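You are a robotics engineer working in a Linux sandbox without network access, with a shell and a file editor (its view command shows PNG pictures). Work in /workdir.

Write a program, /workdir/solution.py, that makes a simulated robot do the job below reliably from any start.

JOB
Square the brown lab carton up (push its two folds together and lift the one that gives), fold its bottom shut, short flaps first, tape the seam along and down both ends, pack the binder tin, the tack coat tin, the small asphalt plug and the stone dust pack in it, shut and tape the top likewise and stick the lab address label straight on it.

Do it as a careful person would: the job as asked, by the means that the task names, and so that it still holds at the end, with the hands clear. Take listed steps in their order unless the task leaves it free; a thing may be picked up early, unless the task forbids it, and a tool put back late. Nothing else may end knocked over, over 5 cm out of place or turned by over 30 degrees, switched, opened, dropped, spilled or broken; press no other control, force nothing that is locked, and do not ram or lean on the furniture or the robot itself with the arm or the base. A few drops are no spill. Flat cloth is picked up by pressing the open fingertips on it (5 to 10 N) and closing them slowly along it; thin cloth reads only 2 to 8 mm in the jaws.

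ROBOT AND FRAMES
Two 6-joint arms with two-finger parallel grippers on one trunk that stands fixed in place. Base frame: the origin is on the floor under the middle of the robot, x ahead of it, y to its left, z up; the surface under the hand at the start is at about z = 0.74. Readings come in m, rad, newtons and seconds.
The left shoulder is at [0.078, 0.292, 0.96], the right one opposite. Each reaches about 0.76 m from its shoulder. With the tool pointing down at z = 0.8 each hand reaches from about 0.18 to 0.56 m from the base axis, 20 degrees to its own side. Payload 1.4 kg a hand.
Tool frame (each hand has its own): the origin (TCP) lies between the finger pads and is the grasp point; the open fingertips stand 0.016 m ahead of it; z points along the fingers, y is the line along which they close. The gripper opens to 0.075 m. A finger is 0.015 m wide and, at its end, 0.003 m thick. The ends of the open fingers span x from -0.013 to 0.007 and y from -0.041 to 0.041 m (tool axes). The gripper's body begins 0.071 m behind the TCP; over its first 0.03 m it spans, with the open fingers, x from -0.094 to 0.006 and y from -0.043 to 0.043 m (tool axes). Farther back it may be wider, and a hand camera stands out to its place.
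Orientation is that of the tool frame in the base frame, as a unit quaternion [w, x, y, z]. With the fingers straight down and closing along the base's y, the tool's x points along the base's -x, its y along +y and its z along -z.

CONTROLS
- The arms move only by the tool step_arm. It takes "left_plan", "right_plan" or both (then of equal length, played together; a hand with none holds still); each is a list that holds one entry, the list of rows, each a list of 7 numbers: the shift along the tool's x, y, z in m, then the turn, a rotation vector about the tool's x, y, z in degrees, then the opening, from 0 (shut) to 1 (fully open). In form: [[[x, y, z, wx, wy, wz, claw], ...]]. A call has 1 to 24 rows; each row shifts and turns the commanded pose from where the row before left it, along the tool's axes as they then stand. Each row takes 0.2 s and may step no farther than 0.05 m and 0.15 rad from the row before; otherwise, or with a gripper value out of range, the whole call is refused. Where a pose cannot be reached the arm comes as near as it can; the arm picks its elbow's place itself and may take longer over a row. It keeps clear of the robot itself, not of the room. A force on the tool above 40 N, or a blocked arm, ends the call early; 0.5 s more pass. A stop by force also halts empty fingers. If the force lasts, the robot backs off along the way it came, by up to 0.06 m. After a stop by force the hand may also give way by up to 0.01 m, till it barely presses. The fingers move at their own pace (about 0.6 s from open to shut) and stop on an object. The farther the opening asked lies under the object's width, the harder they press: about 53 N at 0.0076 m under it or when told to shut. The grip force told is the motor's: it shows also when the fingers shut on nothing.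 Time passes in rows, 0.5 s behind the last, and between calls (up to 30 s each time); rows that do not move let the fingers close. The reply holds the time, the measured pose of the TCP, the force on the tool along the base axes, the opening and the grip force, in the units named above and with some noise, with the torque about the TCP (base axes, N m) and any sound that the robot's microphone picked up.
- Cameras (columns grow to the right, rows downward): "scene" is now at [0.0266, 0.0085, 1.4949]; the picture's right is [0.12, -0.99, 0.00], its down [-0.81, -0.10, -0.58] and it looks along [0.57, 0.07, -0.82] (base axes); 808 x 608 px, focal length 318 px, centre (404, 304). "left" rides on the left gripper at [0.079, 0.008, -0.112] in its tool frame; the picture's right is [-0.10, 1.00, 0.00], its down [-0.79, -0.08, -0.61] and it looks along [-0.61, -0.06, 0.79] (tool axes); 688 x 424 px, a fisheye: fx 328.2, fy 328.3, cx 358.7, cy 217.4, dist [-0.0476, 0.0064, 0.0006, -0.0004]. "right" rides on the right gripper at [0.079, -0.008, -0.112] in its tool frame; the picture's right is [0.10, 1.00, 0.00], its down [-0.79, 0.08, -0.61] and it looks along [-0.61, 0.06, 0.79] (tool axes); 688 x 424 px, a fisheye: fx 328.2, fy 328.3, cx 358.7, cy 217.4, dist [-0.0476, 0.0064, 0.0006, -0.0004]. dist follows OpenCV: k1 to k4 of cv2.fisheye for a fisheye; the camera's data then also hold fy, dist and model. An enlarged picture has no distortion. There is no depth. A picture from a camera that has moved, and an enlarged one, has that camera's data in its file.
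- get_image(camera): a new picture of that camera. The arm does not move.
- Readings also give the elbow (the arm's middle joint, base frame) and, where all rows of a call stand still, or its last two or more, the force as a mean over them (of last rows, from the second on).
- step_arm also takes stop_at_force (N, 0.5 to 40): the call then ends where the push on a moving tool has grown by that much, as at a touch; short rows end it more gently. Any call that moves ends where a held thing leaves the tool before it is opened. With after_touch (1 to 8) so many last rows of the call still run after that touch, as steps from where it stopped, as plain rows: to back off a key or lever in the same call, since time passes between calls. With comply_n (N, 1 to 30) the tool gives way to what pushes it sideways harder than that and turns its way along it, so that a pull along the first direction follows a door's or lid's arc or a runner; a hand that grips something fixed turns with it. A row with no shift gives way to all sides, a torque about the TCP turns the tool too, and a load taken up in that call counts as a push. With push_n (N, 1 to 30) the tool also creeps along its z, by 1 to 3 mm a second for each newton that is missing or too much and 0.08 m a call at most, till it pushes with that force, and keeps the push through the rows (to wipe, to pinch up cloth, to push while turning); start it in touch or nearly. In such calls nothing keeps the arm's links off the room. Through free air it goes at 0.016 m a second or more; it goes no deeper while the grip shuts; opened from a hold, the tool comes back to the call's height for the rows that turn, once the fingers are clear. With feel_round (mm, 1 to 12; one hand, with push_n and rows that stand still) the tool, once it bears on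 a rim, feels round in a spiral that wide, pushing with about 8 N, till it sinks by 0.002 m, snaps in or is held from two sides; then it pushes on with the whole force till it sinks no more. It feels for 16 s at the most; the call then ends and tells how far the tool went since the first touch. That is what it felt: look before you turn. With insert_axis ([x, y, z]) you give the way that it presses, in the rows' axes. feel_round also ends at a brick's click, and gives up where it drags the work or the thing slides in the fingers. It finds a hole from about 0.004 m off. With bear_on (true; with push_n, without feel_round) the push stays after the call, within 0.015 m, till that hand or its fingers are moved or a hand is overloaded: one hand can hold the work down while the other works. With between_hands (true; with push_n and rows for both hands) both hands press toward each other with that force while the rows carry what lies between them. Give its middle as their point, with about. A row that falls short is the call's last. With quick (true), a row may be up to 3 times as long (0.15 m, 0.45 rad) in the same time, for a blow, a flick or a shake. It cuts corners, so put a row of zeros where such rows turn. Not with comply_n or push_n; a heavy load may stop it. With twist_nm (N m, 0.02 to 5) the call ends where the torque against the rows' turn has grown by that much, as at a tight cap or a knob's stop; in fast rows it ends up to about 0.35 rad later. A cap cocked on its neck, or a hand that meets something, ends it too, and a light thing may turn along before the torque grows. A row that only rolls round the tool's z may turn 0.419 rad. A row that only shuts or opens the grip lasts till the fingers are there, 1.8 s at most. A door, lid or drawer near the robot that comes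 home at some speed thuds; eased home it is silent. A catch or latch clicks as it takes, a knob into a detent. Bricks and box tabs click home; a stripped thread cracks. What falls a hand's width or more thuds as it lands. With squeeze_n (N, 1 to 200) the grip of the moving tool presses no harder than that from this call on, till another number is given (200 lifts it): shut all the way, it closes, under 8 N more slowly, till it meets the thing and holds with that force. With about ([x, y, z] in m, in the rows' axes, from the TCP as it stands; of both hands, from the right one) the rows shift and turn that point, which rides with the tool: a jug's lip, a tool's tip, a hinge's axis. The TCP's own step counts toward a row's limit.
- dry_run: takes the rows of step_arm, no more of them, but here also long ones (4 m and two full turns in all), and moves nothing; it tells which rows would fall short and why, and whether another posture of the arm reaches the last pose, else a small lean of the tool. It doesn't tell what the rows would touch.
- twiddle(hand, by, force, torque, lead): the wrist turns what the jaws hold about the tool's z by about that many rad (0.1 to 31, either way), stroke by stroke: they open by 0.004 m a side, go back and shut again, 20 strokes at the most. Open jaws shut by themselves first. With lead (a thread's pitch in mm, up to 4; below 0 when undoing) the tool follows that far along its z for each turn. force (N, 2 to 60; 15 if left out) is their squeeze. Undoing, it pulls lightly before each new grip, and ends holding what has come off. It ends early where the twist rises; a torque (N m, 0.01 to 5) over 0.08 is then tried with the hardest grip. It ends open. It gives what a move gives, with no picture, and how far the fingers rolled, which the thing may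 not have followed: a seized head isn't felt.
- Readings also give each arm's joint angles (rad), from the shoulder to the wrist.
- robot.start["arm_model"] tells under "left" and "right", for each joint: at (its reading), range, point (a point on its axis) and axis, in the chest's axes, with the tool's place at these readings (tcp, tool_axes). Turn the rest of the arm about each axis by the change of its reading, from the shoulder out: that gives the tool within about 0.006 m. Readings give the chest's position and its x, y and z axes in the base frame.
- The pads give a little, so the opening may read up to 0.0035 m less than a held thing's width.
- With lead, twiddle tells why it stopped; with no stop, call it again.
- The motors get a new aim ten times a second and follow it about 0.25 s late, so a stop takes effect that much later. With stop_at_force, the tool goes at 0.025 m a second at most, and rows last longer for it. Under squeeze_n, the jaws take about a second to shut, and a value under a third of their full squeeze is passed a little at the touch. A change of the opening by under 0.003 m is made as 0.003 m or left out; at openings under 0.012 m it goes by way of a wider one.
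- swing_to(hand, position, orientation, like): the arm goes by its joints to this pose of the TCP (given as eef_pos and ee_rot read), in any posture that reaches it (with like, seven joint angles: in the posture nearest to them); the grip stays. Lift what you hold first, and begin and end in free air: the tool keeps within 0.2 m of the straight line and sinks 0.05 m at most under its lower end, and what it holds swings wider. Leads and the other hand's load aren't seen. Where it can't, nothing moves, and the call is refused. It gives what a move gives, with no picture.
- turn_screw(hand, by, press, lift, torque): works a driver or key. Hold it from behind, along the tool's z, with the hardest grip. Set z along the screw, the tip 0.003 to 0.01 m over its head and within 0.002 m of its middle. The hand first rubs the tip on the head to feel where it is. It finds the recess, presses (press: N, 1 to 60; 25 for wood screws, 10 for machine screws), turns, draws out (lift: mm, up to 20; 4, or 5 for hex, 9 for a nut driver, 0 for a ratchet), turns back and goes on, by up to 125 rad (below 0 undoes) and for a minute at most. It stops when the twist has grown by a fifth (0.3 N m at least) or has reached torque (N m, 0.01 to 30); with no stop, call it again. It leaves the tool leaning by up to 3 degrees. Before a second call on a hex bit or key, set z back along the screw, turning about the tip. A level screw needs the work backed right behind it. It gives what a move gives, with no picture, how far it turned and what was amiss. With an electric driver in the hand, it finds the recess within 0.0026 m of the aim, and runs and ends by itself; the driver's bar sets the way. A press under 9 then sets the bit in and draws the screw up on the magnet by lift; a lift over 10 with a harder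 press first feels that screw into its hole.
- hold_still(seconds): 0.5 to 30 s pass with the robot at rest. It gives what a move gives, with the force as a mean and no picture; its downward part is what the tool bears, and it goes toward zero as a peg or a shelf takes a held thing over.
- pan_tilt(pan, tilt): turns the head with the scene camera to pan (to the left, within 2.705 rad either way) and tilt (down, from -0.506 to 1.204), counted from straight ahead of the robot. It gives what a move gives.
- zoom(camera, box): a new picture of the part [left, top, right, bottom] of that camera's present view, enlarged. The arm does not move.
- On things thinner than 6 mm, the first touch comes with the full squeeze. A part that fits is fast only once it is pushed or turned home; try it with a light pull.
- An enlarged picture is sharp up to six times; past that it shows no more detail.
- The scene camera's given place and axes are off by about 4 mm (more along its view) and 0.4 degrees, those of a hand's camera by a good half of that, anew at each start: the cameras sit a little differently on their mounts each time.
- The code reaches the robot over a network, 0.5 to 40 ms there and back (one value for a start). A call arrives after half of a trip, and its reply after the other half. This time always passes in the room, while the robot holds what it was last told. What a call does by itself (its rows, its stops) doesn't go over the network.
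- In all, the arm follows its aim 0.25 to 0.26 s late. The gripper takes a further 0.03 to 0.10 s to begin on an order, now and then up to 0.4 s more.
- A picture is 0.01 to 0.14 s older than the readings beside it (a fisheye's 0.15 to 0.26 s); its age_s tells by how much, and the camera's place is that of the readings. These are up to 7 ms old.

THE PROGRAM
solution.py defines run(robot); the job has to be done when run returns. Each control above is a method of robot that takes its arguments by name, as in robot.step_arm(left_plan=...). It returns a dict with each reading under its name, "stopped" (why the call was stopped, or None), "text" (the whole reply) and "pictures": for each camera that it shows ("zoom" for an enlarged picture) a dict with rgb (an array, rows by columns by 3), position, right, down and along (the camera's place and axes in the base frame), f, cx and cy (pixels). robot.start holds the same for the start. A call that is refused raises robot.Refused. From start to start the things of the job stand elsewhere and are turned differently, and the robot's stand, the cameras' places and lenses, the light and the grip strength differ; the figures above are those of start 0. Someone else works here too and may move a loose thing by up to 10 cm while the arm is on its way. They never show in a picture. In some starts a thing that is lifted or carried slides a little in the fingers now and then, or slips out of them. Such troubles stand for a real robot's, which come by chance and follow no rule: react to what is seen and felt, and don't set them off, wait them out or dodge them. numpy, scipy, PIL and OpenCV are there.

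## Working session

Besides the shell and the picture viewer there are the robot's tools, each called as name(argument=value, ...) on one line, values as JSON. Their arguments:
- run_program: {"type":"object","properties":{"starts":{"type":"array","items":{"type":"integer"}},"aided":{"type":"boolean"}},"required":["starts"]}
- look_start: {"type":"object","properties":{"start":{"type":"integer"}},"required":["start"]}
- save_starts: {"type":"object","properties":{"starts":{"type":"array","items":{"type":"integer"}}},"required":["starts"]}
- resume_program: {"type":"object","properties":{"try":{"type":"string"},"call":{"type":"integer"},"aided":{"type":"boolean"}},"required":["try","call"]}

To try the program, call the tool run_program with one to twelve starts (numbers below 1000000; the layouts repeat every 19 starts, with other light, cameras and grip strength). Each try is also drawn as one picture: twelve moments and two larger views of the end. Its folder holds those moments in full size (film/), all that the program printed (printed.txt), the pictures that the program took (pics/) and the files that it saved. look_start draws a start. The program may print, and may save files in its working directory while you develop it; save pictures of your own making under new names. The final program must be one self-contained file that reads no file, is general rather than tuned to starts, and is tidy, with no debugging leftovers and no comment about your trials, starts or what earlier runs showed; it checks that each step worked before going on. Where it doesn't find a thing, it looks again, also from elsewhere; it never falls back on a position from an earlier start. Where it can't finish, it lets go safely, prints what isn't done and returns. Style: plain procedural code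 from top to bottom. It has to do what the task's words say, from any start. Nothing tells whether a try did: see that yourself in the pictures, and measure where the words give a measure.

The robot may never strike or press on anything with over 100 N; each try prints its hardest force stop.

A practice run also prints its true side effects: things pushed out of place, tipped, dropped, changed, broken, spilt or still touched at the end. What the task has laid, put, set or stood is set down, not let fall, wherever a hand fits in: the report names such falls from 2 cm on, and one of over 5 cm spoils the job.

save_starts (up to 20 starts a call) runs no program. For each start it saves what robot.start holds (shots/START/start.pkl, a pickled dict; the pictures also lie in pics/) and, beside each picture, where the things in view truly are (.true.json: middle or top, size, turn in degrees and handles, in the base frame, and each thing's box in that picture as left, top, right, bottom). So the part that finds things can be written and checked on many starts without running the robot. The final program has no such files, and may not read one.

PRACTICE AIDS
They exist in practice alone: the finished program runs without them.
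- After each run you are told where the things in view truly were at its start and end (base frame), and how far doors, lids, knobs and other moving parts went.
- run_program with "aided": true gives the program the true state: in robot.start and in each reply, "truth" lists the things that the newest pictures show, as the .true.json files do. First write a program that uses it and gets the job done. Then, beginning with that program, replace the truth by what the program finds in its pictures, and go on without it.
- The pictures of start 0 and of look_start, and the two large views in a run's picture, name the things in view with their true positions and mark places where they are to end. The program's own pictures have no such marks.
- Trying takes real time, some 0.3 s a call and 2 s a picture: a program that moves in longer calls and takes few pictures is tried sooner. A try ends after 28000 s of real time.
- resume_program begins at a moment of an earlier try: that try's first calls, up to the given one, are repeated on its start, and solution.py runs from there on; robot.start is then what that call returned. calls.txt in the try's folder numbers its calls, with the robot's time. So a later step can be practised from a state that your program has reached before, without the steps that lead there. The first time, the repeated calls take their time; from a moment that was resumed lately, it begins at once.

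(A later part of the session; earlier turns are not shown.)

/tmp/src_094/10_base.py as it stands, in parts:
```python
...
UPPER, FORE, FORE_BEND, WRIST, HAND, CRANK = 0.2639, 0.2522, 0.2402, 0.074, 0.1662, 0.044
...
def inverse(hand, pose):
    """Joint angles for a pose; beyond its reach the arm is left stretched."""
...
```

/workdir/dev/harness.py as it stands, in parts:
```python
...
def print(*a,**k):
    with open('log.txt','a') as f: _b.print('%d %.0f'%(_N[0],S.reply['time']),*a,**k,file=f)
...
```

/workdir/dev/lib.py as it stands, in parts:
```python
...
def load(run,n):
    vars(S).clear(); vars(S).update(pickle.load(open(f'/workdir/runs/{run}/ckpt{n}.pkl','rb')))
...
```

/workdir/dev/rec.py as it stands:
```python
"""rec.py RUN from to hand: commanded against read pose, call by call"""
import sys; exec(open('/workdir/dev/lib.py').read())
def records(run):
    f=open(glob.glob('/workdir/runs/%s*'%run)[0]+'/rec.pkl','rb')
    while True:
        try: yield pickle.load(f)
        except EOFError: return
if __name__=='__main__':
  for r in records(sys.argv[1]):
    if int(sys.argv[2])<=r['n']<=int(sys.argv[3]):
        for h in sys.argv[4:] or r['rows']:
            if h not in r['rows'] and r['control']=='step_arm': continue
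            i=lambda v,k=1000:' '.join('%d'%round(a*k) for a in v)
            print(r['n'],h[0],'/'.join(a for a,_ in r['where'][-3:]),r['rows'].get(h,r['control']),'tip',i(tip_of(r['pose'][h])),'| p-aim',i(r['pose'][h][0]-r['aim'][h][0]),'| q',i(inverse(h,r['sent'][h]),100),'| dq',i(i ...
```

resume_program(try="096_start202", call=247, aided=true)

```text
start 202: the program ran to its end; ended at 594 s after 94 calls; force stops 0; side effects: none; picture: runs/098_start202/film.png
truly, at the start (base frame, m): binder tin middle [0.532, 0.199, 0.758], turned -29.0 degrees; brown lab carton inside top [0.237, 0.151, 0.828], turned -84.0 degrees; tack coat tin middle [0.542, -0.246, 0.758], turned -83.0 degrees; small asphalt plug middle [0.532, 0.101, 0.759], turned -101.0 degrees; stone dust pack middle [0.634, 0.309, 0.757], turned -11.0 degrees; lab address label middle [0.377, 0.385, 0.815], turned -95.0 degrees; brown lab carton back wall middle [0.3, -0.013, 0.752], turned to 178.0 degrees (shut 90.0, open 0.0); brown lab carton back bottom flap middle [0.206, -0.023, 0.752], turned to 0.0 degrees (shut 90.0, open 0.0); brown lab carton back top flap middle [0.393, -0.004, 0.752], turned to 0.0 degrees (shut 90.0, open 0.0); brown lab carton left wall middle [0.277, 0.195, 0.749], turned to 2.0 degrees (shut 90.0, open 0.0); brown lab carton left top flap middle [0.367, 0.205, 0.749], turned to 0.0 degrees (shut 90.0, open 0.0); label feeder middle [0.403, 0.383, 0.777], turned -95.0 degrees; brown lab carton left bottom flap middle [0.188, 0.186, 0.749], turned to 0.0 degrees (shut 90.0, open 0.0); brown lab carton front bottom flap middle [0.188, 0.146, 0.742], turned to 0.0 degrees (shut 90.0, open 0.0); brown lab carton front top flap middle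 [0.375, 0.165, 0.742], turned to 0.0 degrees (shut 90.0, open 0.0); red tape gun middle [0.314, -0.261, 0.769], turned 8.0 degrees
truly, at the end (base frame, m): brown lab carton middle [0.32, -0.152, 0.876], turned -88.0 degrees; binder tin middle [0.532, 0.199, 0.758], turned -29.0 degrees; brown lab carton inside top [0.406, -0.149, 0.921], turned -88.0 degrees; tack coat tin middle [0.561, -0.369, 0.758], turned -98.0 degrees; small asphalt plug middle [0.532, 0.101, 0.759], turned -101.0 degrees; stone dust pack middle [0.634, 0.309, 0.757], turned -11.0 degrees; lab address label middle [0.377, 0.385, 0.815], turned -95.0 degrees; red tape gun middle [0.249, -0.595, 0.769], turned 20.0 degrees; brown lab carton right wall middle [0.411, -0.279, 0.876], turned to 87.9 degrees (shut 90.0, open 0.0); label feeder middle [0.403, 0.383, 0.777], turned -95.0 degrees; brown lab carton right bottom flap middle [0.411, -0.236, 0.923], turned to 90.0 degrees (shut 90.0, open 0.0); brown lab carton right top flap middle [0.411, -0.279, 0.787], turned to 0.0 degrees (shut 90.0, open 0.0); brown lab carton front bottom flap middle [0.363, -0.151, 0.927], turned to 90.3 degrees (shut 90.0, open 0.0)
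truly, parts that move: brown lab carton back wall turns from 90 (shut) to 0 (open) degrees: 178 at the start, 92 to 178 on the way, 92.1 at the end; brown lab carton back bottom flap turns from 90 (shut) to 0 (open) degrees: 0 at the start, 0 to 90.3 on the way, 90.1 at the end; brown lab carton back top flap turns from 90 (shut) to 0 (open) degrees: 0 at the start, 0 to 0 on the way, 0 at the end; brown lab carton left wall turns from 90 (shut) to 0 (open) degrees: 2 at the start, 2 to 87.9 on the way, 87.9 at the end; brown lab carton left top flap turns from 90 (shut) to 0 (open) degrees: 0 at the start, 0 to 1.1 on the way, 1 at the end; brown lab carton left bottom flap turns from 90 (shut) to 0 (open) degrees: 0 at the start, 0 to 90.2 on the way, 90 at the end; brown lab carton front bottom flap turns from 90 (shut) to 0 (open) degrees: 0 at the start, 0 to 90.3 on the way, 90.3 at the end; brown lab carton front top flap turns from 90 (shut) to 0 (open) degrees: 0 at the start, -2.4 to 0.8 on the way, 0.8 at the end
FAILED tape its bottom
```

```bash
cd /workdir; cut -c1-150 runs/098_start202/log.txt | grep -v choose
```

```text
247 420 == step 12 tape its bottom cpu 1
252 427   seen scene gun err [0.9 5.2] 0.0 share 0.98 vis 0.48
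254 427   carton on flaps [ 0.397 -0.121] -88.7 fold 90.0 share 0.93 err [ 2.8 -0.7] -1.5 wall 88 bot -,89,-,51 top -,-,-,-
264 448   carton on flaps [ 0.411 -0.146] -91.9 fold 90.0 share 0.93 err [4.  3.7] -3.7 wall 88 bot -,89,-,51 top -,-,-,-
267 454   seen right gun err [-1.9 -0.5] -0.1 share 0.98 vis 0.61
273 461   regauge [-0.6  0.1 -3.6] -0.4 t0 
280 475   carton on flaps [ 0.411 -0.144] -89.4 fold 90.0 share 0.97 err [2.  6.5] -0.8 wall 88 bot 90,90,90,88 top 1,-,-,-1
283 484   regauge [ 7.2  2.8 -0.4] 2.9 t94 
285 487   roller 1906 model  147    5  -62 t91.0 | true  143   -4 t90 yawerr -2.2 | carton err v 1.6 yaw -1.0 
287 493   roller 1907 model  123    4   24 t91.6 | true  111   -5 t91 yawerr 1.2 | carton err v 1.6 yaw -1.0 rr
289 494   roller 1910 model  114    4   22 t90.8 | true  103   -5 t90 yawerr -1.4 | carton err v 1.6 yaw -1.0 
290 494   regauge [ 0.1 -0.5  0. ] -0.2 t90 heard: rip, rip
292 499   roller 1912 model  113   -9    4 t88.1 | true  102  -15 t88 yawerr -1.6 | carton err v 0.6 yaw -1.0 
294 502   roller 1913 model   29   -6    4 t88.6 | true   19  -11 t89 yawerr -1.7 | carton err v -0.9 yaw -0.8 rr!
297 509   regauge [-1.1 -1.6 -0. ] -0.0 t89  ripheard: snap, rip, rip
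300 516   roller 1918 model  -48    1   10 t90.5 | true  -54   -5 t90 yawerr -1.5 | carton err v 3.1 yaw -0.8 rr
303 522   roller 1919 model -105   -0    7 t90.0 | true -107   -6 t90 yawerr -2.8 | carton err v 3.6 yaw -1.0 r
305 526   roller 1920 model -149   -0  -21 t90.6 | true -156   -5 t91 yawerr -3.0 | carton err v 3.7 yaw -1.2 r
307 527   roller 1921 model -157   -1   -4 t90.1 | true -163   -5 t91 yawerr -2.9 | carton err v 3.7 yaw -1.2 
310 534   regauge [-5.9  3.3 -0.1] -1.3 t91 , ripheard: ripheard: rip
312 536   roller 1925 model -151   -3  -24 t90.0 | true -162   -2 t91 yawerr -1.9 | carton err v 4.1 yaw -1.2 
314 540   roller 1926 model -125  -11  -35 t90.2 | true -140  -11 t91 yawerr -3.9 | carton err v 4.1 yaw -1.2 r
316 543   roller 1928 model -119   -7  -62 t89.7 | true -140   -5 t91 yawerr -1.9 | carton err v 5.2 yaw -1.2 r
318 546   roller 1929 model -163   -2  -63 t90.2 | true -179    2 t91 yawerr -1.9 | carton err v 5.2 yaw -1.2 
325 565   roller 1932 model -169   -1   54 t90.3 | true -185    6 t91 yawerr -2.2 | carton err v 11.1 yaw -1.2 !
327 569   roller 1933 model  101    4   64 t91.2 | true   85   11 t92 yawerr -1.1 | carton err v 11.1 yaw -1.2 
328 569   regauge [ 6.8 -2.4 -0.1] 1.2 t92  ripheard: ripheard: snap
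340 593   carton on flaps [ 0.405 -0.148] -90.8 fold 90.0 share 0.96 err [4.9 3.6] -2.6 wall 88 bot -,90,-,90 top -,-,-,-
341 593   taped scene False
341 593 tape_seam the seam is not taped all along
341 593 FAILED tape its bottom
```

```bash
cd /workdir; sed -n '/== step 5/,/== step 9/p;/== step 17/,$p' runs/094_start209/log.txt | cut -c1-190 | head -60; cat src/80_packing.py
```

```text
111 119 == step 5 keep the binder tin within reach cpu 11
113 119   seen scene binder tin [ 0.658 -0.011] share 0.46 vis 1.00
113 119 == step 6 keep the tack coat tin within reach cpu 12
115 119   seen scene tack coat tin [ 0.732 -0.354] share 0.94 vis 1.00
115 119 == step 7 keep the small asphalt plug within reach cpu 12
117 119   seen scene small asphalt plug [ 0.76 -0.27] share 0.90 vis 1.00
117 119   choose slide the small asphalt plug [[-0.06  -0.003] 0.006 z[ 0.67  0.03 -0.74]] 8
120 127   seen right small asphalt plug [ 0.758 -0.27 ] share 0.97 vis 1.00
129 144   seen scene small asphalt plug [ 0.794 -0.31 ] share 0.92 vis 1.00
130 144   seen scene small asphalt plug [ 0.794 -0.31 ] share 0.92 vis 1.00
130 144   choose slide the small asphalt plug [[-0.086  0.051] -0.002 z[ 0.77 -0.01 -0.64]] 7
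133 153   seen right small asphalt plug [ 0.795 -0.317] share 0.95 vis 1.00
142 174   seen scene small asphalt plug [ 0.794 -0.31 ] share 0.92 vis 1.00
143 174   seen scene small asphalt plug [ 0.794 -0.31 ] share 0.92 vis 1.00
143 174   choose slide the small asphalt plug [[-0.086  0.051] -0.002 z[ 0.77 -0.01 -0.64]] 7
146 183   seen right small asphalt plug [ 0.795 -0.317] share 0.95 vis 1.00
155 204   seen scene small asphalt plug [ 0.794 -0.31 ] share 0.92 vis 1.00
156 204   seen scene small asphalt plug [ 0.793 -0.31 ] share 0.92 vis 1.00
156 204 keep_in_reach: the small asphalt plug is out of reach
158 204   seen scene small asphalt plug [ 0.794 -0.31 ] share 0.92 vis 1.00
158 204 == step 8 keep the stone dust pack within reach cpu 19
160 204   seen scene stone dust pack [0.675 0.178] share 0.88 vis 1.00
160 204 == step 9 square the carton up cpu 20
536 936 == step 17 pack the small asphalt plug cpu 45
538 936   carton upright [ 0.4   -0.122] -89.6 fold 90.0 share 0.91 wall - bot -,-,-,- top -,-,-,-
538 936   choose put the carton (0.40 -0.12 -90) 168
540 936   seen scene small asphalt plug [ 0.795 -0.31 ] share 0.90 vis 1.00
540 936   choose slide the small asphalt plug [[-0.06   0.001] -0.002 z[ 0.77 -0.01 -0.64]] 7
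543 943   seen right small asphalt plug [ 0.791 -0.31 ] share 0.96 vis 1.00
552 961   seen scene small asphalt plug [ 0.795 -0.31 ] share 0.90 vis 1.00
553 961   seen scene small asphalt plug [ 0.794 -0.31 ] share 0.90 vis 1.00
553 961   choose slide the small asphalt plug [[-0.06   0.001] -0.002 z[ 0.77 -0.01 -0.64]] 7
556 967   seen right small asphalt plug [ 0.791 -0.31 ] share 0.97 vis 1.00
565 985   seen scene small asphalt plug [ 0.795 -0.31 ] share 0.90 vis 1.00
566 985   seen scene small asphalt plug [ 0.794 -0.31 ] share 0.90 vis 1.00
566 985   choose slide the small asphalt plug [[-0.06   0.001] -0.002 z[ 0.77 -0.01 -0.64]] 7
569 992   seen right small asphalt plug [ 0.792 -0.31 ] share 0.96 vis 1.00
578 1010   seen scene small asphalt plug [ 0.795 -0.31 ] share 0.90 vis 1.00
579 1010   seen scene small asphalt plug [ 0.794 -0.31 ] share 0.90 vis 1.00
579 1010 pack: the small asphalt plug is out of reach
581 1010   carton upright [ 0.4   -0.122] -89.6 fold 90.0 share 0.91 wall - bot -,-,-,- top -,-,-,-
581 1010   choose put the carton (0.40 -0.12 -90) 168
583 1010   seen scene small asphalt plug [ 0.794 -0.31 ] share 0.90 vis 1.00
583 1010   choose slide the small asphalt plug [[-0.06   0.001] -0.002 z[ 0.77 -0.01 -0.64]] 7
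586 1017   seen right small asphalt plug [ 0.791 -0.31 ] share 0.96 vis 1.00
595 1035   seen scene small asphalt plug [ 0.795 -0.31 ] share 0.90 vis 1.00
596 1035   seen scene small asphalt plug [ 0.794 -0.31 ] share 0.90 vis 1.00
596 1035   choose slide the small asphalt plug [[-0.06   0.001] -0.002 z[ 0.77 -0.01 -0.64]] 7
599 1041   seen right small asphalt plug [ 0.791 -0.31 ] share 0.97 vis 1.00
602 1050   !! stopped stopped in row 24 (right hand): the force on the tool passed its limit at 40 N (the readings are from after the stop); the commanded pose is now the measured one
604 1052   !! at [('move_item', 2016), ('drag_item', 2004), ('move', 581)] ('left', array([0.203, 0.524, 1.034]), [0.6, 0.1, -0.8]) ('right', array([ 0.75 , -0.31 ,  0.739]), [0.6, 1.1, 0.1]
605 1052 pack: the move was stopped: stopped in row 24 (right hand): the force on the tool passed its limit at 40 N (the readings are from after the stop); the commanded pose is now the meas
610 1059   carton upright [ 0.4   -0.122] -89.6 fold 90.0 share 0.91 wall - bot -,-,-,- top -,-,-,-
610 1059   choose put the carton (0.40 -0.12 -90) 168
612 1059   seen scene small asphalt plug [ 0.794 -0.31 ] share 0.90 vis 1.00
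612 1059   choose slide the small asphalt plug [[-0.06   0.001] -0.002 z[ 0.77 -0.01 -0.64]] 7
615 1066   seen right small asphalt plug [ 0.791 -0.309] share 0.96 vis 1.00
624 1084   seen scene small asphalt plug [ 0.795 -0.31 ] share 0.90 vis 1.00
625 1084   seen scene small asphalt plug [ 0.794 -0.31 ] share 0.90 vis 1.00
625 1084   choose slide the small asphalt plug [[-0.06   0.001] -0.002 z[ 0.77 -0.01 -0.64]] 7
# ---------------------------------------------------------------- packing

SLOTS = {"binder tin": (1, None), PACK: (-1, None),  # two stacks that the short flaps can swing past:
         "tack coat tin": (1, "binder tin"), "small asphalt plug": (-1, PACK)}  # the side, and what lies under
SNUG = 0.008


def item_width(name):
    return 2 * ITEMS[name][1][1]


def item_grasps(hand, name, item, pitches=(0, 15, 25, 35, 43, 50, 55)):
    """Ways to grip a thing by its sides, the plainest first unless it keeps failing. A box turns into line with the fingers."""
    radial = heading(item.at - base(hand)[:2])
    along = (item.yaw - radial + 90) % 180 - 90
    offs = along + np.array([0, -180 * np.sign(along), 12, -12]) if name == PACK else (0, 30, -30, 60, -60, 90, -90)
    for off, pitch in product(np.roll(offs, -(S.failures // 2)), pitches):
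        R = tool(radial + off, pitch)
        beyond = (0.004 if name == PACK else 0.014) * ramp(pitch, 10, 40) * toward(radial + off)
        yield tip_at(level(item.at, TABLE + 0.012 + 0.012 * ramp(pitch, 35, 55)) + beyond, R)


def best_grasp(name, item, world):
    """A hand and its grasp, and the room that they have."""
    hands = sorted(SIDE, key=lambda hand: apart(base(hand), item.at))
    return roomiest([(hand, grasp) for hand in hands for grasp in item_grasps(hand, name, item)],
                    lambda option: access(*option, world, OPEN), SNUG)


def packing_grasp(name, item, world):
    """The right hand's grasp from straight above, and its room. The robot keeps its fingers well off its body."""
    def measures(grasp):
        yield from access("right", grasp, world, OPEN)
        yield gaps(stacked(BODY), arm_cloud("right", command("right", grasp), OPEN)[0]).min() - 0.018
    return roomiest(item_grasps("right", name, item, [0]), measures, 2 * SNUG)


def take_item(hand, name, grasp):
    take(hand, name, grasp, OPEN, item_width(name), 1.2, 18)
    lift(hand)


def drag_item(name):
    """With a fingertip on its top, slide a thing to where it can be gripped."""
    item, world = S.things[name], obstacles([name])
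    hand = nearer_hand(item.at)
    radial, top = heading(item.at - base(hand)[:2]), TABLE + 2 * ITEMS[name][1][2]
    crowded = min(0.002, spacing(name, item) - SNUG - 0.002)

    def finger(at, beyond, R):
        return tip_at(level(at, top) + beyond * toward(radial), R)

    def measures(option):
        way, *style = option
        for share in (0, 1, 0.25, 0.5, 0.75):
            yield from access(hand, finger(item.at + share * way, *style), world, 0.0)
            yield spacing(name, changed(item, at=item.at + share * way)) - crowded
        yield best_grasp(name, changed(item, at=item.at + way), world)[1]

    ways = [length * toward(radial + 180 + turn)[:2] for length, turn in product((0.06, 0.1, 0.15), (0, 30, -30, 60, -60, 90, -90))]
    slants = [tool(radial, pitch, roll) for pitch, roll in product((32, 42, 50, 20), (90, -90, 110, -110))]
    way, *style = choose(product(ways, (0.006, -0.002, -0.009, -0.015), slants), measures, f"slide the {name}", 0.005)
    travel({hand: above(finger(item.at, *style), HOVER)}, 0.0)
    start = finger(spot(hand, name).at, *style)
    move({hand: [moved(start, 0.012 * Z)]})
    settle({hand: moved(start, 0.012 * Z)}, 0.002)
    move({hand: [pushing(hand, moved(start, share * level(way, 0)), -6 * Z) for share in (0, 0.5, 1.15)]}, 0.005)
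    note(name, changed(item, at=item.at + way))
    move({hand: [moved(start, level(way, 0.01)), above(moved(start, level(way, 0)), HOVER)]}, 0.015)


def move_item(name, spots, suits):
    """Carry a thing to the first free spot that suits."""
    for _ in range(3):
        item, world = S.things[name], obstacles([name])
        (hand, grasp), free = best_grasp(name, item, world)
        if free > 0.004:
            break
        drag_item(name)
        locate(name)
    else:
        raise Trouble(f"the {name} is out of reach")

    def measures(target):
        yield spacing(name, target) - 0.025
        yield from access(hand, carried(grasp, item, target), world, OPEN)
        yield suits(target)

    swing = heading(item.at - base(hand)[:2])
    target = choose((SimpleNamespace(at=spot, yaw=item.yaw + heading(spot - base(hand)[:2]) - swing + turn)
                     for spot, turn in product(np.array(spots), (0, 30, -30, 60, -60))),
                    measures, f"put the {name} down", SNUG)
    take_item(hand, name, grasp)
    put_down(hand, target)


def keep_in_reach(name):
    """Move a thing aside if the carton is going to stand too close in front of it."""
    standing = changed(work_places(S.things["carton"])[0], stance="upright")
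    worlds = [obstacles([name, "table"], carton=changed(standing, at=standing.at + (0.015, dy))) for dy in (-0.025, 0.025)]

    def suits(item):
        clear = gaps(stacked(shape("carton", standing)), skin(shape(name, item))).min() - 0.05
        return min(clear, *(best_grasp(name, item, world)[1] for world in worlds))

    if suits(locate(name)) < 0.004 and -0.3 < S.things[name].at[1] < 0.2:
        spots = product(np.arange(0.5, 0.66, 0.05), np.r_[-0.55:-0.36:0.06, 0.16:0.5:0.06])
        move_item(name, sorted(spots, key=lambda spot: apart(spot, S.things[name].at)), suits)


def way_in(name):
    """The hand's poses from over the carton down to a thing's place in it, leaning away from the long wall."""
    (centre, u, v), (side, under), half = frame(), SLOTS[name], ITEMS[name][1]
    lean, across = (15, 0.038) if side > 0 else (7, 0.032)  # the wrist's housing has to clear the far flap
    R = rot(u, side * lean) @ tool(heading(u) + 180)
    rest = BOARD + 0.002 + (2 * ITEMS[under][1][2] if under else 0) + half[2] + half[1] * sin(lean)
    return [tip_at(level(centre + side * share * across * v, TABLE + height) + 0.006 * R[:, 2], R)
            for share, height in ((0.53, 0.245), (0.66, 0.17), (0.9, 0.115), (1, rest + 0.035), (1, rest))]


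def gone_in(name):
    """Whether a thing has left the fingers over the carton and is not to be seen beside it."""
    centre, u, v = frame()
    way = level(S.things[name].at - centre[:2], 0) if name in S.things else np.zeros(3)
    if abs(way @ u) > LONG / 2 or abs(way @ v) > SHORT / 2:
        return False
    S.things.pop(name, None)
    if thing := seen_from_head(name, search(name, S.overview)):
        note(name, thing)
    return not thing


def pack(name):
    """The right hand takes a thing from straight above; one that lies too far for that is brought nearer first."""
    bring_carton(work_places)
    if gone_in(name):
        return
    for needed in (0.01, 0.005, 0.003):
        item, world = locate(name), obstacles([name, "table"])
        grasp, free = packing_grasp(name, item, world)
        if free > needed:
            break
        spots = product(np.arange(max(0.24, S.table[0] + 0.05), 0.53, 0.03), np.r_[-0.5:-0.33:0.04, 0.055:0.2:0.015])
        move_item(name, sorted(spots, key=lambda spot: abs(apart(spot, base("right")) - 0.4) + 0.1 * apart(spot, item.at)),
                  lambda target: packing_grasp(name, target, world)[1] / 2)
    else:
        raise Trouble(f"the {name} can't be taken from above")
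    carton = see_carton()
    take_item("right", name, grasp)
    over, *down, goal = way_in(name)
    travel({"right": over})
    check_load("right")
    for stop in down:
        move({"right": [stop]}, 0.012)
        settle({"right": stop}, 0.002)
    lower("right", goal, item_width(name) + 0.008)
    move({"right": down[-1:]}, 0.006)
    move({"right": [*down[-2::-1], over]}, 0.015)
    park()
    if apart(see_carton().at, carton.at) > 0.02:
        raise Trouble("the carton has moved under the hand")
```

View /workdir/runs/094_start209/film.png

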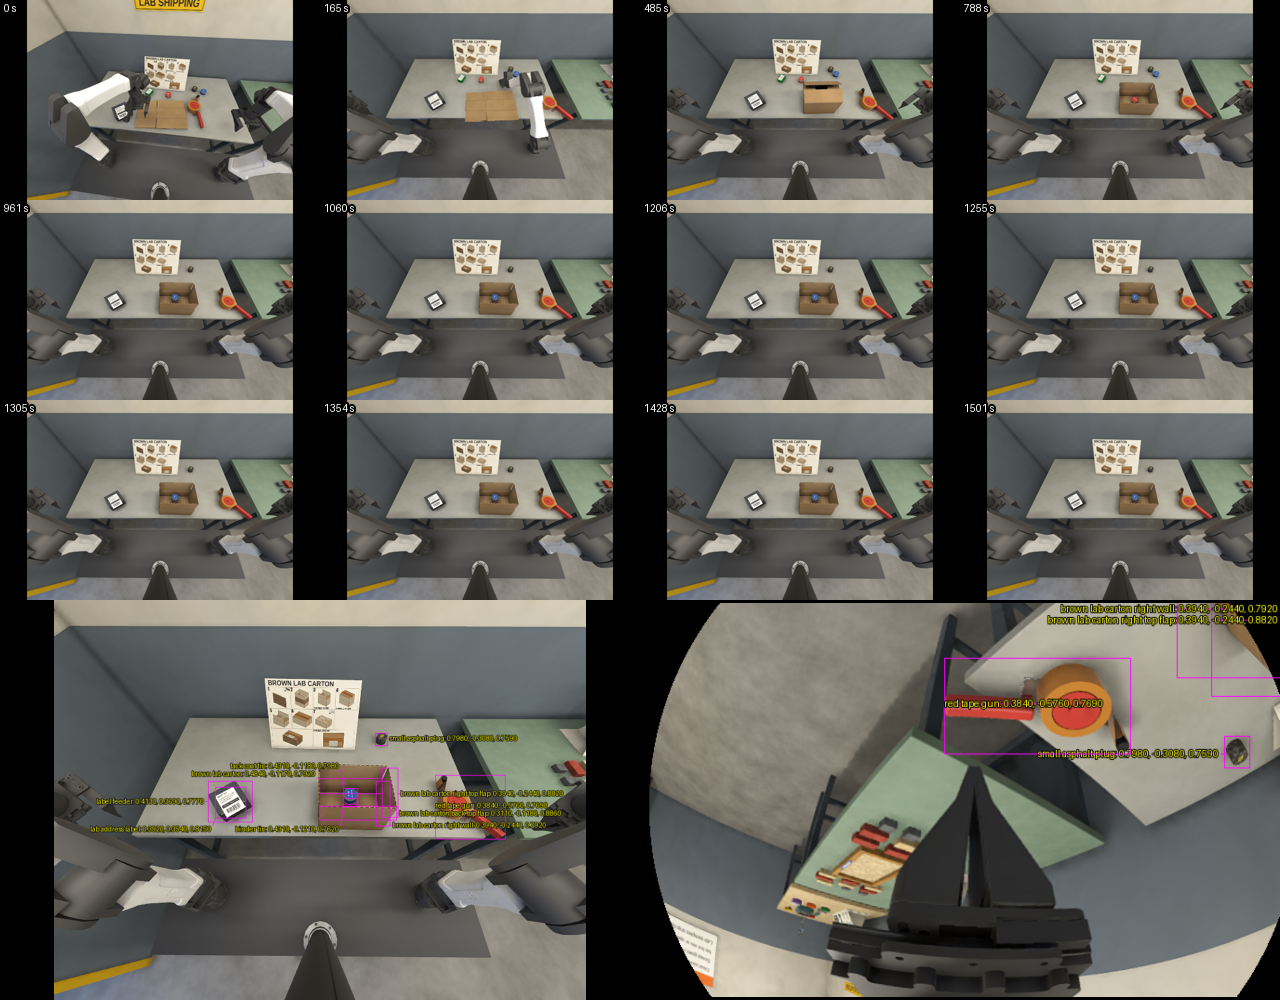

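```bash
cd /workdir; python3 dev/rec.py 094_start209 118 128 right | cut -c1-150; python3 dev/rec.py 094_start209 131 141 right | cut -c1-150; python3 dev/rec.py 094_start209 541 551 right | cut -c1-150; sed -n '/^def access/,/^def /p' src/*.py; sed -n '/^def freedom/,/^def /p;/^def eased/,/^def /p' src/*.py; grep -n "FORE_BEND" src/*.py | head -3
```

```text
118 r move_item/drag_item/travel 19 tip 741 -272 838 | p-aim -1 -2 -1 | q -4 104 105 27 9 194 | dq 0 0 1 -1 0 0 | F -9 0 0 w0 right joints allow a tur
119 r drag_item/spot/wait hold_still tip 741 -271 838 | p-aim -1 -1 -1 | q -4 104 105 27 9 194 | dq 0 0 1 0 0 -1 | F -4 0 -1 w0 
121 r move_item/drag_item/move 6 tip 764 -270 793 | p-aim 0 -1 3 | q -3 124 85 26 8 194 | dq 0 -1 2 -1 1 -1 | F -7 0 1 w0 right joints allow a turn ab
122 r drag_item/settle/move 1 tip 765 -270 791 | p-aim 0 -1 4 | q -3 126 83 28 8 195 | dq 0 -1 1 -1 0 -1 | F -13 0 1 w0 right joints allow a turn abou
123 r move_item/drag_item/move 24 tip 724 -272 738 | p-aim 73 3 22 | q -4 103 149 5 6 192 | dq 1 17 -40 12 0 2 | F 7 0 1 w0 right joints allow a turn 
124 r move_item/drag_item/move 10 tip 673 -274 738 | p-aim 23 1 22 | q -4 103 149 5 6 192 | dq 0 -1 -2 -7 0 1 | F 8 0 0 w0 right joints allow a turn a
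125 r move_item/drag_item/move 10 tip 682 -272 835 | p-aim 1 1 -4 | q -5 80 152 5 9 193 | dq 0 1 0 -1 0 0 | F 8 1 -3 w0 right joints allow a turn abou
126 r survey/park/travel 17 tip 206 -524 1036 | p-aim 2 0 1 | q -106 -15 167 124 6 -1 | dq 1 0 0 0 0 1 | F 0 0 0 w0 right joints allow a turn about th
127 r survey/park/anchor swing_to tip 205 -525 1035 | p-aim 2 0 0 | q -106 -15 167 124 6 -1 | dq 1 0 0 0 0 1 | F 2 -4 5 w0 
131 r move_item/drag_item/travel 23 tip 763 -311 837 | p-aim -2 -1 2 | q 6 109 110 4 -2 -179 | dq 0 -1 2 -1 0 0 | F -9 -1 1 w0 right joints allow a tu
132 r drag_item/spot/wait hold_still tip 763 -310 837 | p-aim -2 0 2 | q 6 109 110 4 -2 -179 | dq 0 -1 1 0 0 1 | F -4 -1 1 w0 
134 r move_item/drag_item/move 6 tip 793 -316 793 | p-aim 0 0 3 | q 4 133 80 9 -1 -180 | dq 0 -1 1 -1 0 0 | F -18 0 4 w0 right joints allow a turn abo
135 r drag_item/settle/move 1 tip 795 -316 791 | p-aim 1 1 4 | q 4 134 78 11 -1 -181 | dq 0 0 -1 0 0 1 | F -6 1 1 w0 right joints allow a turn about t
136 r move_item/drag_item/move 24 tip 781 -311 773 | p-aim 129 -50 60 | q 17 104 161 -20 -8 -170 | dq -12 25 -68 21 7 -10 | F 13 0 3 w0 right joints a
137 r move_item/drag_item/move 20 tip 674 -269 739 | p-aim 23 -8 27 | q 17 104 161 -20 -8 -170 | dq -1 -1 -2 -8 -3 -2 | F 5 -1 0 w0 right joints allow
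138 r move_item/drag_item/move 11 tip 681 -267 833 | p-aim 0 -2 -2 | q 16 80 166 -23 -11 -172 | dq 0 0 0 0 0 -1 | F 7 1 -2 w0 right joints allow a tur
139 r survey/park/travel 23 tip 205 -528 1035 | p-aim 2 -4 0 | q -106 -15 167 124 6 -1 | dq 1 1 -1 0 -1 -1 | F 2 0 -2 w0 right joints allow a turn abo
140 r survey/park/anchor swing_to tip 204 -526 1035 | p-aim 1 -2 0 | q -106 -15 167 124 6 -1 | dq 0 1 -1 0 0 -1 | F 0 -1 2 w0 
541 r move_item/drag_item/travel 19 tip 764 -310 836 | p-aim -2 0 1 | q -9 109 108 5 9 195 | dq 0 -1 2 -1 -1 0 | F -12 0 1 w0 right joints allow a tur
542 r drag_item/spot/wait hold_still tip 764 -309 836 | p-aim -2 1 1 | q -9 109 108 5 9 195 | dq 0 -1 2 -1 0 0 | F -4 0 1 w0 
544 r move_item/drag_item/move 6 tip 789 -310 793 | p-aim 0 0 3 | q -9 131 84 8 9 195 | dq 0 -1 1 -1 0 0 | F -8 1 1 w0 right joints allow a turn about
545 r drag_item/settle/move 1 tip 789 -310 790 | p-aim 0 0 3 | q -9 132 82 9 9 196 | dq 0 -1 2 -1 0 0 | F -5 0 1 w0 right joints allow a turn about th
546 r move_item/drag_item/move 24 tip 748 -309 736 | p-aim 73 -1 29 | q -10 111 147 -13 7 192 | dq 1 16 -42 15 1 2 | F -6 1 4 w0 right joints allow a 
547 r move_item/drag_item/move 11 tip 700 -308 738 | p-aim 26 1 31 | q -10 111 147 -13 7 192 | dq 0 -2 -3 -7 1 1 | F 7 0 0 w0 right joints allow a tur
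548 r move_item/drag_item/move 11 tip 704 -308 831 | p-aim 1 1 -4 | q -10 86 155 -19 10 194 | dq 0 1 -1 0 0 0 | F 5 0 -2 w0 right joints allow a turn 
549 r survey/park/travel 17 tip 205 -524 1036 | p-aim 1 0 1 | q -106 -15 167 124 6 -1 | dq 0 0 0 0 0 1 | F 2 0 -1 w0 right joints allow a turn about t
550 r survey/park/anchor swing_to tip 204 -525 1035 | p-aim 1 0 0 | q -106 -15 167 124 6 -1 | dq 0 0 0 0 0 1 | F 0 0 0 w0 
def access(hand, pose, world, opening):
    """The room at a pose and above it. A nearly stretched arm counts as cramped, since it moves and feels poorly."""
    stops = pose, eased(hand, above(pose, HOVER))
    yield from (0.03 * (inverse(hand, (p - S.error[hand][6:9], R))[2] - FORE_BEND - 0.33) for p, R in stops)
    yield from (room(hand, stop, world, opening) for stop in stops)


def choose(options, measure, what, enough=0.012, least=0.0):
def freedom(hand, pose):
    """How far the nearest joint is from its limit; below zero the pose is out of reach."""
    q = inverse(hand, (pose[0] - S.error[hand][6:9], pose[1]))
    stretch = 0.5 * (q[2] - FORE_BEND - 0.15)
    q = q - S.error[hand][:6]
    return min((q - LOW).min(), (HIGH - q).min(), stretch)


def eased(hand, pose):
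def eased(hand, pose):
    """Where the wrist can't bend far enough for a pose, the fingers' pitch gives way and their place stays."""
    p, R = pose
    for _ in range(6):
        q = inverse(hand, (p - S.error[hand][6:9], R)) - S.error[hand][:6]
        if q[3] < HIGH[3] - 0.035:
            break
        R = turned(0.65 * (q[3] - HIGH[3] + 0.04) * np.array([np.sin(q[0]), -np.cos(q[0]), 0])) @ R
    return p, R


def pushing(hand, pose, force, point=None):
src/10_base.py:101:UPPER, FORE, FORE_BEND, WRIST, HAND, CRANK = 0.2639, 0.2522, 0.2402, 0.074, 0.1662, 0.044
src/10_base.py:120:                                for a in (q[1], q[1] + q[2] - FORE_BEND, pitch, pitch + np.pi / 2))
src/10_base.py:150:    return np.array([azimuth, shoulder, bend + FORE_BEND, pitch - shoulder - bend - FORE_BEND, yaw, roll])
```

```bash
cd /workdir; cat dev/pic.py; python3 dev/pic.py 094_start209 120 133 543; ls runs/094_start209/pics | wc -l
```

```text
"""pic.py RUN call... -> file of the picture taken by (or last before) each call"""
import sys,glob,os
def pics(run):
    d=glob.glob('/workdir/runs/%s*'%run)[0]
    calls=[int(l.split()[0]) for l in open(d+'/calls.txt') if l.split()[-1] in('get_image','zoom')]
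    fs=sorted([f for f in glob.glob(d+'/pics/*.png') if not os.path.basename(f).startswith('000')],key=lambda f:int(os.path.basename(f).split('_')[0]))
    return dict(zip(calls[len(calls)-len(fs):],fs))
if __name__=='__main__':
    m=pics(sys.argv[1])
    for c in map(int,sys.argv[2:]): print(m[max(k for k in m if k<=c)])
/workdir/runs/094_start209/pics/137_right.png
/workdir/runs/094_start209/pics/154_right.png
/workdir/runs/094_start209/pics/585_right.png
548
```

```bash
cd /workdir; sed -n '/== step 14/,$p' runs/093_start191/log.txt | grep -v "carton up\|put the carton" | cut -c1-210 | head -24; sed -n '/^def travel/,/^def park/p' src/26_motion.py; sed -n '/^def take(/,/^def regauge_gun/p' src/60_handling.py
```

```text
354 616 == step 14 pack the binder tin cpu 30
358 616   seen scene binder tin err [ 0.1 -1.5]  share 0.91 vis 1.00
358 616   choose put the binder tin down (0.30 0.08 -61) 9
361 623   seen left binder tin err [-1.8  1.5]  share 0.53 vis 1.00
363 624     take 1258  l tip [0.609 0.186 0.794] off [ 1. -0.  4.] F [0. 1. 2.] w 0.075 | [ 0.391 -0.119  0.792] -91.9 wall 88 bot 90,-,90,90 top 1,0,-,1 eard: ripripsnap
365 625     take 1259  l tip [0.607 0.185 0.788] off [ 1. -1.  2.] F [11. -2. -2.] w 0.075 | [ 0.391 -0.119  0.792] -91.9 wall 88 bot 90,-,90,90 top 1,0,-,1 eard: ripripsnap
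367 626     take 1259  l tip [0.606 0.188 0.786] off [-0.  0. -3.] F [-2. -1. -2.] w 0.075 | [ 0.391 -0.119  0.792] -91.9 wall 88 bot 90,-,90,90 top 1,0,-,1 eard: ripripsnap
369 627     take 1259  l tip [0.61  0.187 0.793] off [2. 1. 0.] F [10. -3. -1.] w 0.075 | [ 0.391 -0.119  0.792] -91.9 wall 88 bot 90,-,90,90 top 1,0,-,1 eard: ripripsnap
371 627     take 1259  l tip [0.605 0.186 0.786] off [-0.  1. -4.] F [ 3. -1. -2.] w 0.075 | [ 0.391 -0.119  0.792] -91.9 wall 88 bot 90,-,90,90 top 1,0,-,1 eard: ripripsnap
373 629     take 1260  l tip [0.613 0.183 0.754] off [-0. -1.  3.] F [-2.  1.  3.] w 0.075 | [ 0.391 -0.119  0.792] -91.9 wall 88 bot 90,-,90,90 top 1,0,-,1 eard: ripripsnap
375 630     take 1261  l tip [0.616 0.186 0.751] off [-0.  1.  2.] F [-13.   2.   2.] w 0.075 | [ 0.391 -0.119  0.792] -91.9 wall 88 bot 90,-,90,90 top 1,0,-,1 eard: ripripsnap
377 631     take 1261  l tip [0.618 0.184 0.754] off [2. 0. 3.] F [-3.  1. -0.] w 0.075 | [ 0.391 -0.119  0.792] -91.9 wall 88 bot 90,-,90,90 top 1,0,-,1 eard: ripripsnap
379 632     take 1261  l tip [0.612 0.184 0.748] off [-2. -0. -1.] F [-12.   3.   1.] w 0.075 | [ 0.391 -0.119  0.792] -91.9 wall 88 bot 90,-,90,90 top 1,0,-,1 eard: ripripsnap
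381 632     take 1261  l tip [0.617 0.185 0.753] off [-1. -0.  0.] F [-10.   3.   1.] w 0.075 | [ 0.391 -0.119  0.792] -91.9 wall 88 bot 90,-,90,90 top 1,0,-,1 eard: ripripsnap
383 635     take 1262  l tip [0.618 0.184 0.755] off [ 0. -1.  2.] F [ 3. -0.  1.] w 0.054 | [ 0.391 -0.119  0.792] -91.9 wall 88 bot 90,-,90,90 top 1,0,-,1 eard: ripripsnap
386 638     lift 1272  l tip [0.608 0.185 0.788] off [ 1. -1. -2.] F [ 0.  0. -3.] w 0.054 bin [0.602 0.187 0.791] y-126.0 t0 | [ 0.391 -0.119  0.792] -91.9 wall 88 bot 90,-,90,90 top 1,0,-,1 eard: ripripsnap
396 653   seen scene binder tin err [ 2.1 -2. ]  share 0.91 vis 1.00
401 661   seen right binder tin err [2. 1.]  share 0.94 vis 1.00
403 662     take 1258  r tip [0.307 0.084 0.795] off [1. 0. 3.] F [1. 0. 1.] w 0.075 | [ 0.392 -0.119  0.792] -91.5 wall 88 bot 90,90,90,90 top 1,-,0,1 eard: ripripsnap
405 663     take 1259  r tip [0.307 0.083 0.792] off [ 2. -0.  3.] F [2. 2. 0.] w 0.075 | [ 0.392 -0.119  0.792] -91.5 wall 88 bot 90,90,-,90 top 1,-,0,1 eard: ripripsnap
407 665     take 1260  r tip [0.306 0.084 0.754] off [1. 0. 5.] F [0. 0. 0.] w 0.075 | [ 0.392 -0.119  0.792] -91.5 wall 88 bot 90,90,-,90 top 1,-,0,1 eard: ripripsnap
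409 666     take 1261  r tip [0.305 0.082 0.749] off [ 1. -1.  2.] F [-4. -6.  1.] w 0.075 | [ 0.392 -0.119  0.792] -91.5 wall 88 bot 90,90,-,90 top 1,-,0,1 eard: ripripsnap
411 666     take 1261  r tip [0.305 0.083 0.749] off [ 0. -1. -1.] F [-3. -6. -0.] w 0.075 | [ 0.392 -0.119  0.792] -91.5 wall 88 bot 90,90,-,90 top 1,-,0,1 eard: ripripsnap
413 667     take 1261  r tip [0.305 0.083 0.751] off [-1. -2. -2.] F [-2. -2. -1.] w 0.075 | [ 0.392 -0.119  0.792] -91.5 wall 88 bot 90,90,-,90 top 1,-,0,1 eard: ripripsnap
def travel(goals, opening=None):
    """Through free air to a pose for one or both hands, together if they can't meet."""
    goals = {hand: eased(hand, goal) for hand, goal in goals.items()}
    for hand in goals:
        if opening is not None and not S.held[hand]:
            S.claw[hand] = opening
    if len(goals) == 2:
        paths = {hand: route(hand, S.aim[hand], goal) for hand, goal in goals.items()}
        if all(paths.values()):
            least = min(0.02, between_arms(S.aim) - 0.005, between_arms(goals) - 0.005)
            if all(between_arms({hand: path[min(k, len(path) - 1)] for hand, path in paths.items()}) > least
                   for k in range(max(map(len, paths.values())))):
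                return play(paths)
    for order in (list(goals), list(goals)[::-1])[:len(goals)]:
        places, paths = dict(S.aim), {}
        for hand in order:
            paths[hand], places[hand] = route(hand, places[hand], goals[hand], places[OTHER[hand]]), goals[hand]
        if all(paths.values()):
            return [play({hand: paths[hand]}) for hand in order]
    raise Trouble("no free way was found for the arm")


def park(*hands):
def take(hand, name, grasp, opening, size, weight, squeeze):
    travel({hand: above(grasp, HOVER)}, opening)
    known, seen = S.things[name], spot(hand, name)
    grasp = carried(grasp, known, seen)
    move({hand: [above(grasp, 0.04)]}, 0.012)
    settle({hand: above(grasp, 0.04)}, 0.002)
    shift(hand, grasp[0] - above(grasp, 0.04)[0], 0.006)
    settle({hand: grasp})
    grip(hand, 0.0, squeeze_n=squeeze)
    wait(0.8)
    if abs(width(hand) - size) > 0.006:
        grip(hand, opening)
        raise Trouble(f"the {name} was not gripped")
    fasten(hand, name, grasp, weight, level(seen.at, grasp[0][2]) + 0.01 * toward(seen.yaw) * (name == "gun"))
    S.held[hand].opening = opening


def lift(hand):
    move({hand: [above(S.held[hand].grasp, 0.04)]}, 0.006)
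    check_load(hand)


def lower(hand, goal, opening):
    """Set the load down and let go of it."""
    check_load(hand)
    move({hand: [moved(goal, 0.012 * Z)]})
    settle({hand: moved(goal, 0.012 * Z)}, 0.002)
    shift(hand, -0.015 * Z, 0.004)
    check_load(hand)
    S.held[hand].weight = 0.0
    play({hand: [S.aim[hand]] * 2})
    grip(hand, opening)
    S.held[hand] = None


def put_down(hand, target):
    load = S.held[hand]
    goal = carried(load.grasp, load.thing, target)
    travel({hand: above(goal, 0.04)})
    lower(hand, goal, load.opening)
    S.things[load.name] = target
    move({hand: [above(S.aim[hand], HOVER)]}, 0.015)


def withdraw():
    """Back out of whatever the hands were doing, and put back what they hold."""
    for hand in sorted(SIDE, key=lambda hand: bool(S.held[hand])):
        here, world = pose(hand), obstacles()
        free = room(hand, here, world)
        if free < 0.02 and apart(here[0], PARK[hand][0]) > 0.05:
            ways = (0.08 * Z, -0.08 * here[1][:, 2], 0.05 * (Z + SIDE[hand] * Y), 0.06 * SIDE[hand] * Y)
            out, _ = roomiest([eased(hand, moved(here, way)) for way in ways],
                              lambda end: (room(hand, between(here, end, s / 6), world) - free for s in range(2, 7)), -0.003)
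            move({hand: [here, out]})
        if S.held[OTHER[hand]]:
            park(hand)
    for hand, load in S.held.items():
        if load and load.name != "label":
            check_load(hand)
            put_down(hand, load.thing)
    park()


def let_go():
    """At the very end: what a hand still holds is set down where it is, and the arms go clear."""
    for hand, load in S.held.items():
        if load and load.name != "label":
            with suppress(Trouble):
                move({hand: [(level(S.aim[hand][0], load.grasp[0][2] - 0.005), S.aim[hand][1])]}, 0.005, stop_at_force=15)
            S.held[hand] = None
            grip(hand, OPEN)
            shift(hand, HOVER * Z)
    park()


# ---------------------------------------------------------------- the tape gun's places

GUN_OPENING = 0.05
TAPING_GRIP = np.array([-0.055, -0.018, 0.003])


def moving_grasps(gun):
    """By the handle, with the camera toward its end."""
    return [(level(gun.at, GUN_Z) + rot(Z, gun.yaw) @ [along, -0.018, 0.003], tool(gun.yaw, pitch))
            for pitch, along in product((0, 12, -12), (-0.075, -0.06))]


def taping_grasp(gun):
    """By the handle, with the camera toward the roller."""
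    return level(gun.at, GUN_Z) + rot(Z, gun.yaw) @ TAPING_GRIP, tool(gun.yaw - 180)


def regauge_gun(on_table=False):
```

```bash
cd /workdir; grep -n '!!\|pack:' runs/093_start191/log.txt | cut -c1-250 | head -12; cat > /tmp/f.py <<'E'
import sys; exec(open('/workdir/dev/lib.py').read())
def records(d):
    f=open(d+'/rec.pkl','rb')
    while True:
        try: yield pickle.load(f)
        except EOFError: return
rows=[]
for d in sorted(glob.glob('/workdir/runs/09[134]_*')):
    for r in records(d):
        for h in r['rows']:
            b=inverse(h,r['read'][h])[2]-FORE_BEND
            w='/'.join(a for a,_ in r['where'][-3:])
            if b<0.6: rows.append((b,np.linalg.norm(r['force'][h]),d[-12:],r['n'],w,any('passed its limit' in t for t in r['text'])))
for lo in np.arange(0.1,0.6,0.05):
    x=[r[1] for r in rows if lo<=r[0]<lo+0.05]
    if x: print('%.2f n=%d mean %.0f max %.0f'%(lo,len(x),np.mean(x),max(x)),sum(r[5] for r in rows if lo<=r[0]<lo+0.05))
for r in rows:
    if r[5]: print('%.2f %.0f'%r[:2],*r[2:])
E
python3 /tmp/f.py; sed -n '/^def route/,/^def /p' src/*.py
```

```text
140:445 709   !! stopped stopped in row 5 (left hand): the force on the tool passed its limit at 40 N (the readings are from after the stop); the commanded pose is now the measured one
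141:447 711   !! at [('move_item', 2011), ('drag_item', 1997), ('move', 581)] ('left', array([0.663, 0.322, 0.783]), [-4.0, 0.6, -1.7]) ('right', array([ 0.204, -0.525,  1.036]), [0.5, -0.3, 0.5])
142:448 711 pack: the move was stopped: stopped in row 5 (left hand): the force on the tool passed its limit at 40 N (the readings are from after the stop); the commanded pose is now the measured one
149:460 728   !! stopped stopped in row 6 (left hand): the force on the tool passed its limit at 40 N (the readings are from after the stop); the commanded pose is now the measured one
150:462 730   !! at [('move_item', 2011), ('drag_item', 1997), ('move', 581)] ('left', array([0.687, 0.321, 0.786]), [-0.5, 0.3, -1.1]) ('right', array([ 0.204, -0.525,  1.035]), [0.9, -0.1, 0.8])
151:463 730 pack: the move was stopped: stopped in row 6 (left hand): the force on the tool passed its limit at 40 N (the readings are from after the stop); the commanded pose is now the measured one
157:473 744 pack: the stone dust pack is no longer where it was
158:475 747   !! stopped stopped in row 1 (left hand): the force on the tool passed its limit at 40 N (the readings are from after the stop); the commanded pose is now the measured one
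159:477 749   !! at [('withdraw', 1314), ('park', 636), ('travel', 629)] ('left', array([0.633, 0.336, 0.87 ]), [-9.3, -3.5, -1.6]) ('right', array([ 0.204, -0.525,  1.035]), [0.2, 0.0, 0.4])
168:491 764   !! stopped stopped in row 1 (left hand): the force on the tool passed its limit at 40 N (the readings are from after the stop); the commanded pose is now the measured one
169:493 765   !! at [('drag_item', 1998), ('settle', 608), ('move', 581)] ('left', array([0.686, 0.321, 0.778]), [-2.0, 0.1, -1.1]) ('right', array([ 0.204, -0.525,  1.035]), [-0.1, 0.7, 0.1])
170:494 765 pack: the move was stopped: stopped in row 1 (left hand): the force on the tool passed its limit at 40 N (the readings are from after the stop); the commanded pose is now the measured one
0.15 n=5 mean 13 max 23 0
0.20 n=13 mean 12 max 21 5
0.25 n=18 mean 12 max 18 1
0.30 n=16 mean 13 max 19 0
0.35 n=29 mean 10 max 20 0
0.40 n=64 mean 9 max 21 0
0.45 n=84 mean 10 max 22 0
0.50 n=108 mean 9 max 22 0
0.55 n=175 mean 9 max 23 0
0.23 11 093_start191 445 move_item/drag_item/move True
0.24 5 093_start191 460 move_item/drag_item/move True
0.23 11 093_start191 475 withdraw/park/travel True
0.25 15 093_start191 491 drag_item/settle/move True
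0.27 6 093_start191 505 move_item/drag_item/move True
0.24 13 093_start191 521 drag_item/settle/move True
def route(hand, start, goal, other=None):
    """A path that keeps clear of everything, and of the other arm if its pose is given; else None."""
    world = obstacles()

    def clearance(pose):
        free = room(hand, pose, world)
        return free if other is None or free < 0 else min(free, between_arms({hand: pose, OTHER[hand]: other}))

    ends = [(end[0], clearance(end) - 0.004) for end in (start, goal)]

    def leg(a, b):
        path = joint_path(hand, a, b)
        for pose in path[len(path) // 2::-4] + path[len(path) // 2::4] + path:
            if clearance(pose) < min(0.02, *(free + 0.2 * np.linalg.norm(pose[0] - p) for p, free in ends)):
                return None
        return path

    def exits(end):
        shifts = (0.06 * Z, -0.07 * end[1][:, 2], 0.14 * Z, 0.08 * (Z + SIDE[hand] * Y), 0.1 * SIDE[hand] * Y)
        return [end] + [out for shift in shifts if leg(end, out := eased(hand, moved(end, shift)))]

    if direct := leg(start, goal):
        return direct
    outs, ins = exits(start), exits(goal)
    for a, b in sorted(product(range(len(outs)), range(len(ins))), key=sum)[1:]:
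        if middle := leg(outs[a], ins[b]):
            return (joint_path(hand, start, outs[a]) if a else []) + middle + (joint_path(hand, ins[b], goal) if b else [])
    chance, centre = np.random.default_rng(0), (inverse(hand, start) + inverse(hand, goal)) / 2
    for k in range(400):
        via = forward(hand, np.clip(centre + chance.normal(size=6) * (0.25 + k / 400), LOW + 0.15, HIGH - 0.15))
        if clearance(via) > 0.03:
            first = next((joint_path(hand, start, a) + path for a in outs if (path := leg(a, via))), None)
            last = first and next((path + joint_path(hand, b, goal) for b in ins if (path := leg(via, b))), None)
            if last:
                return first + last
    return None


# ---------------------------------------------------------------- driving the arms

PARK = {hand: (np.array([0.2, 0.52 * side, 1.05]), tool(55 * side, 20)) for hand, side in SIDE.items()}


def ask(control, **arguments):
```

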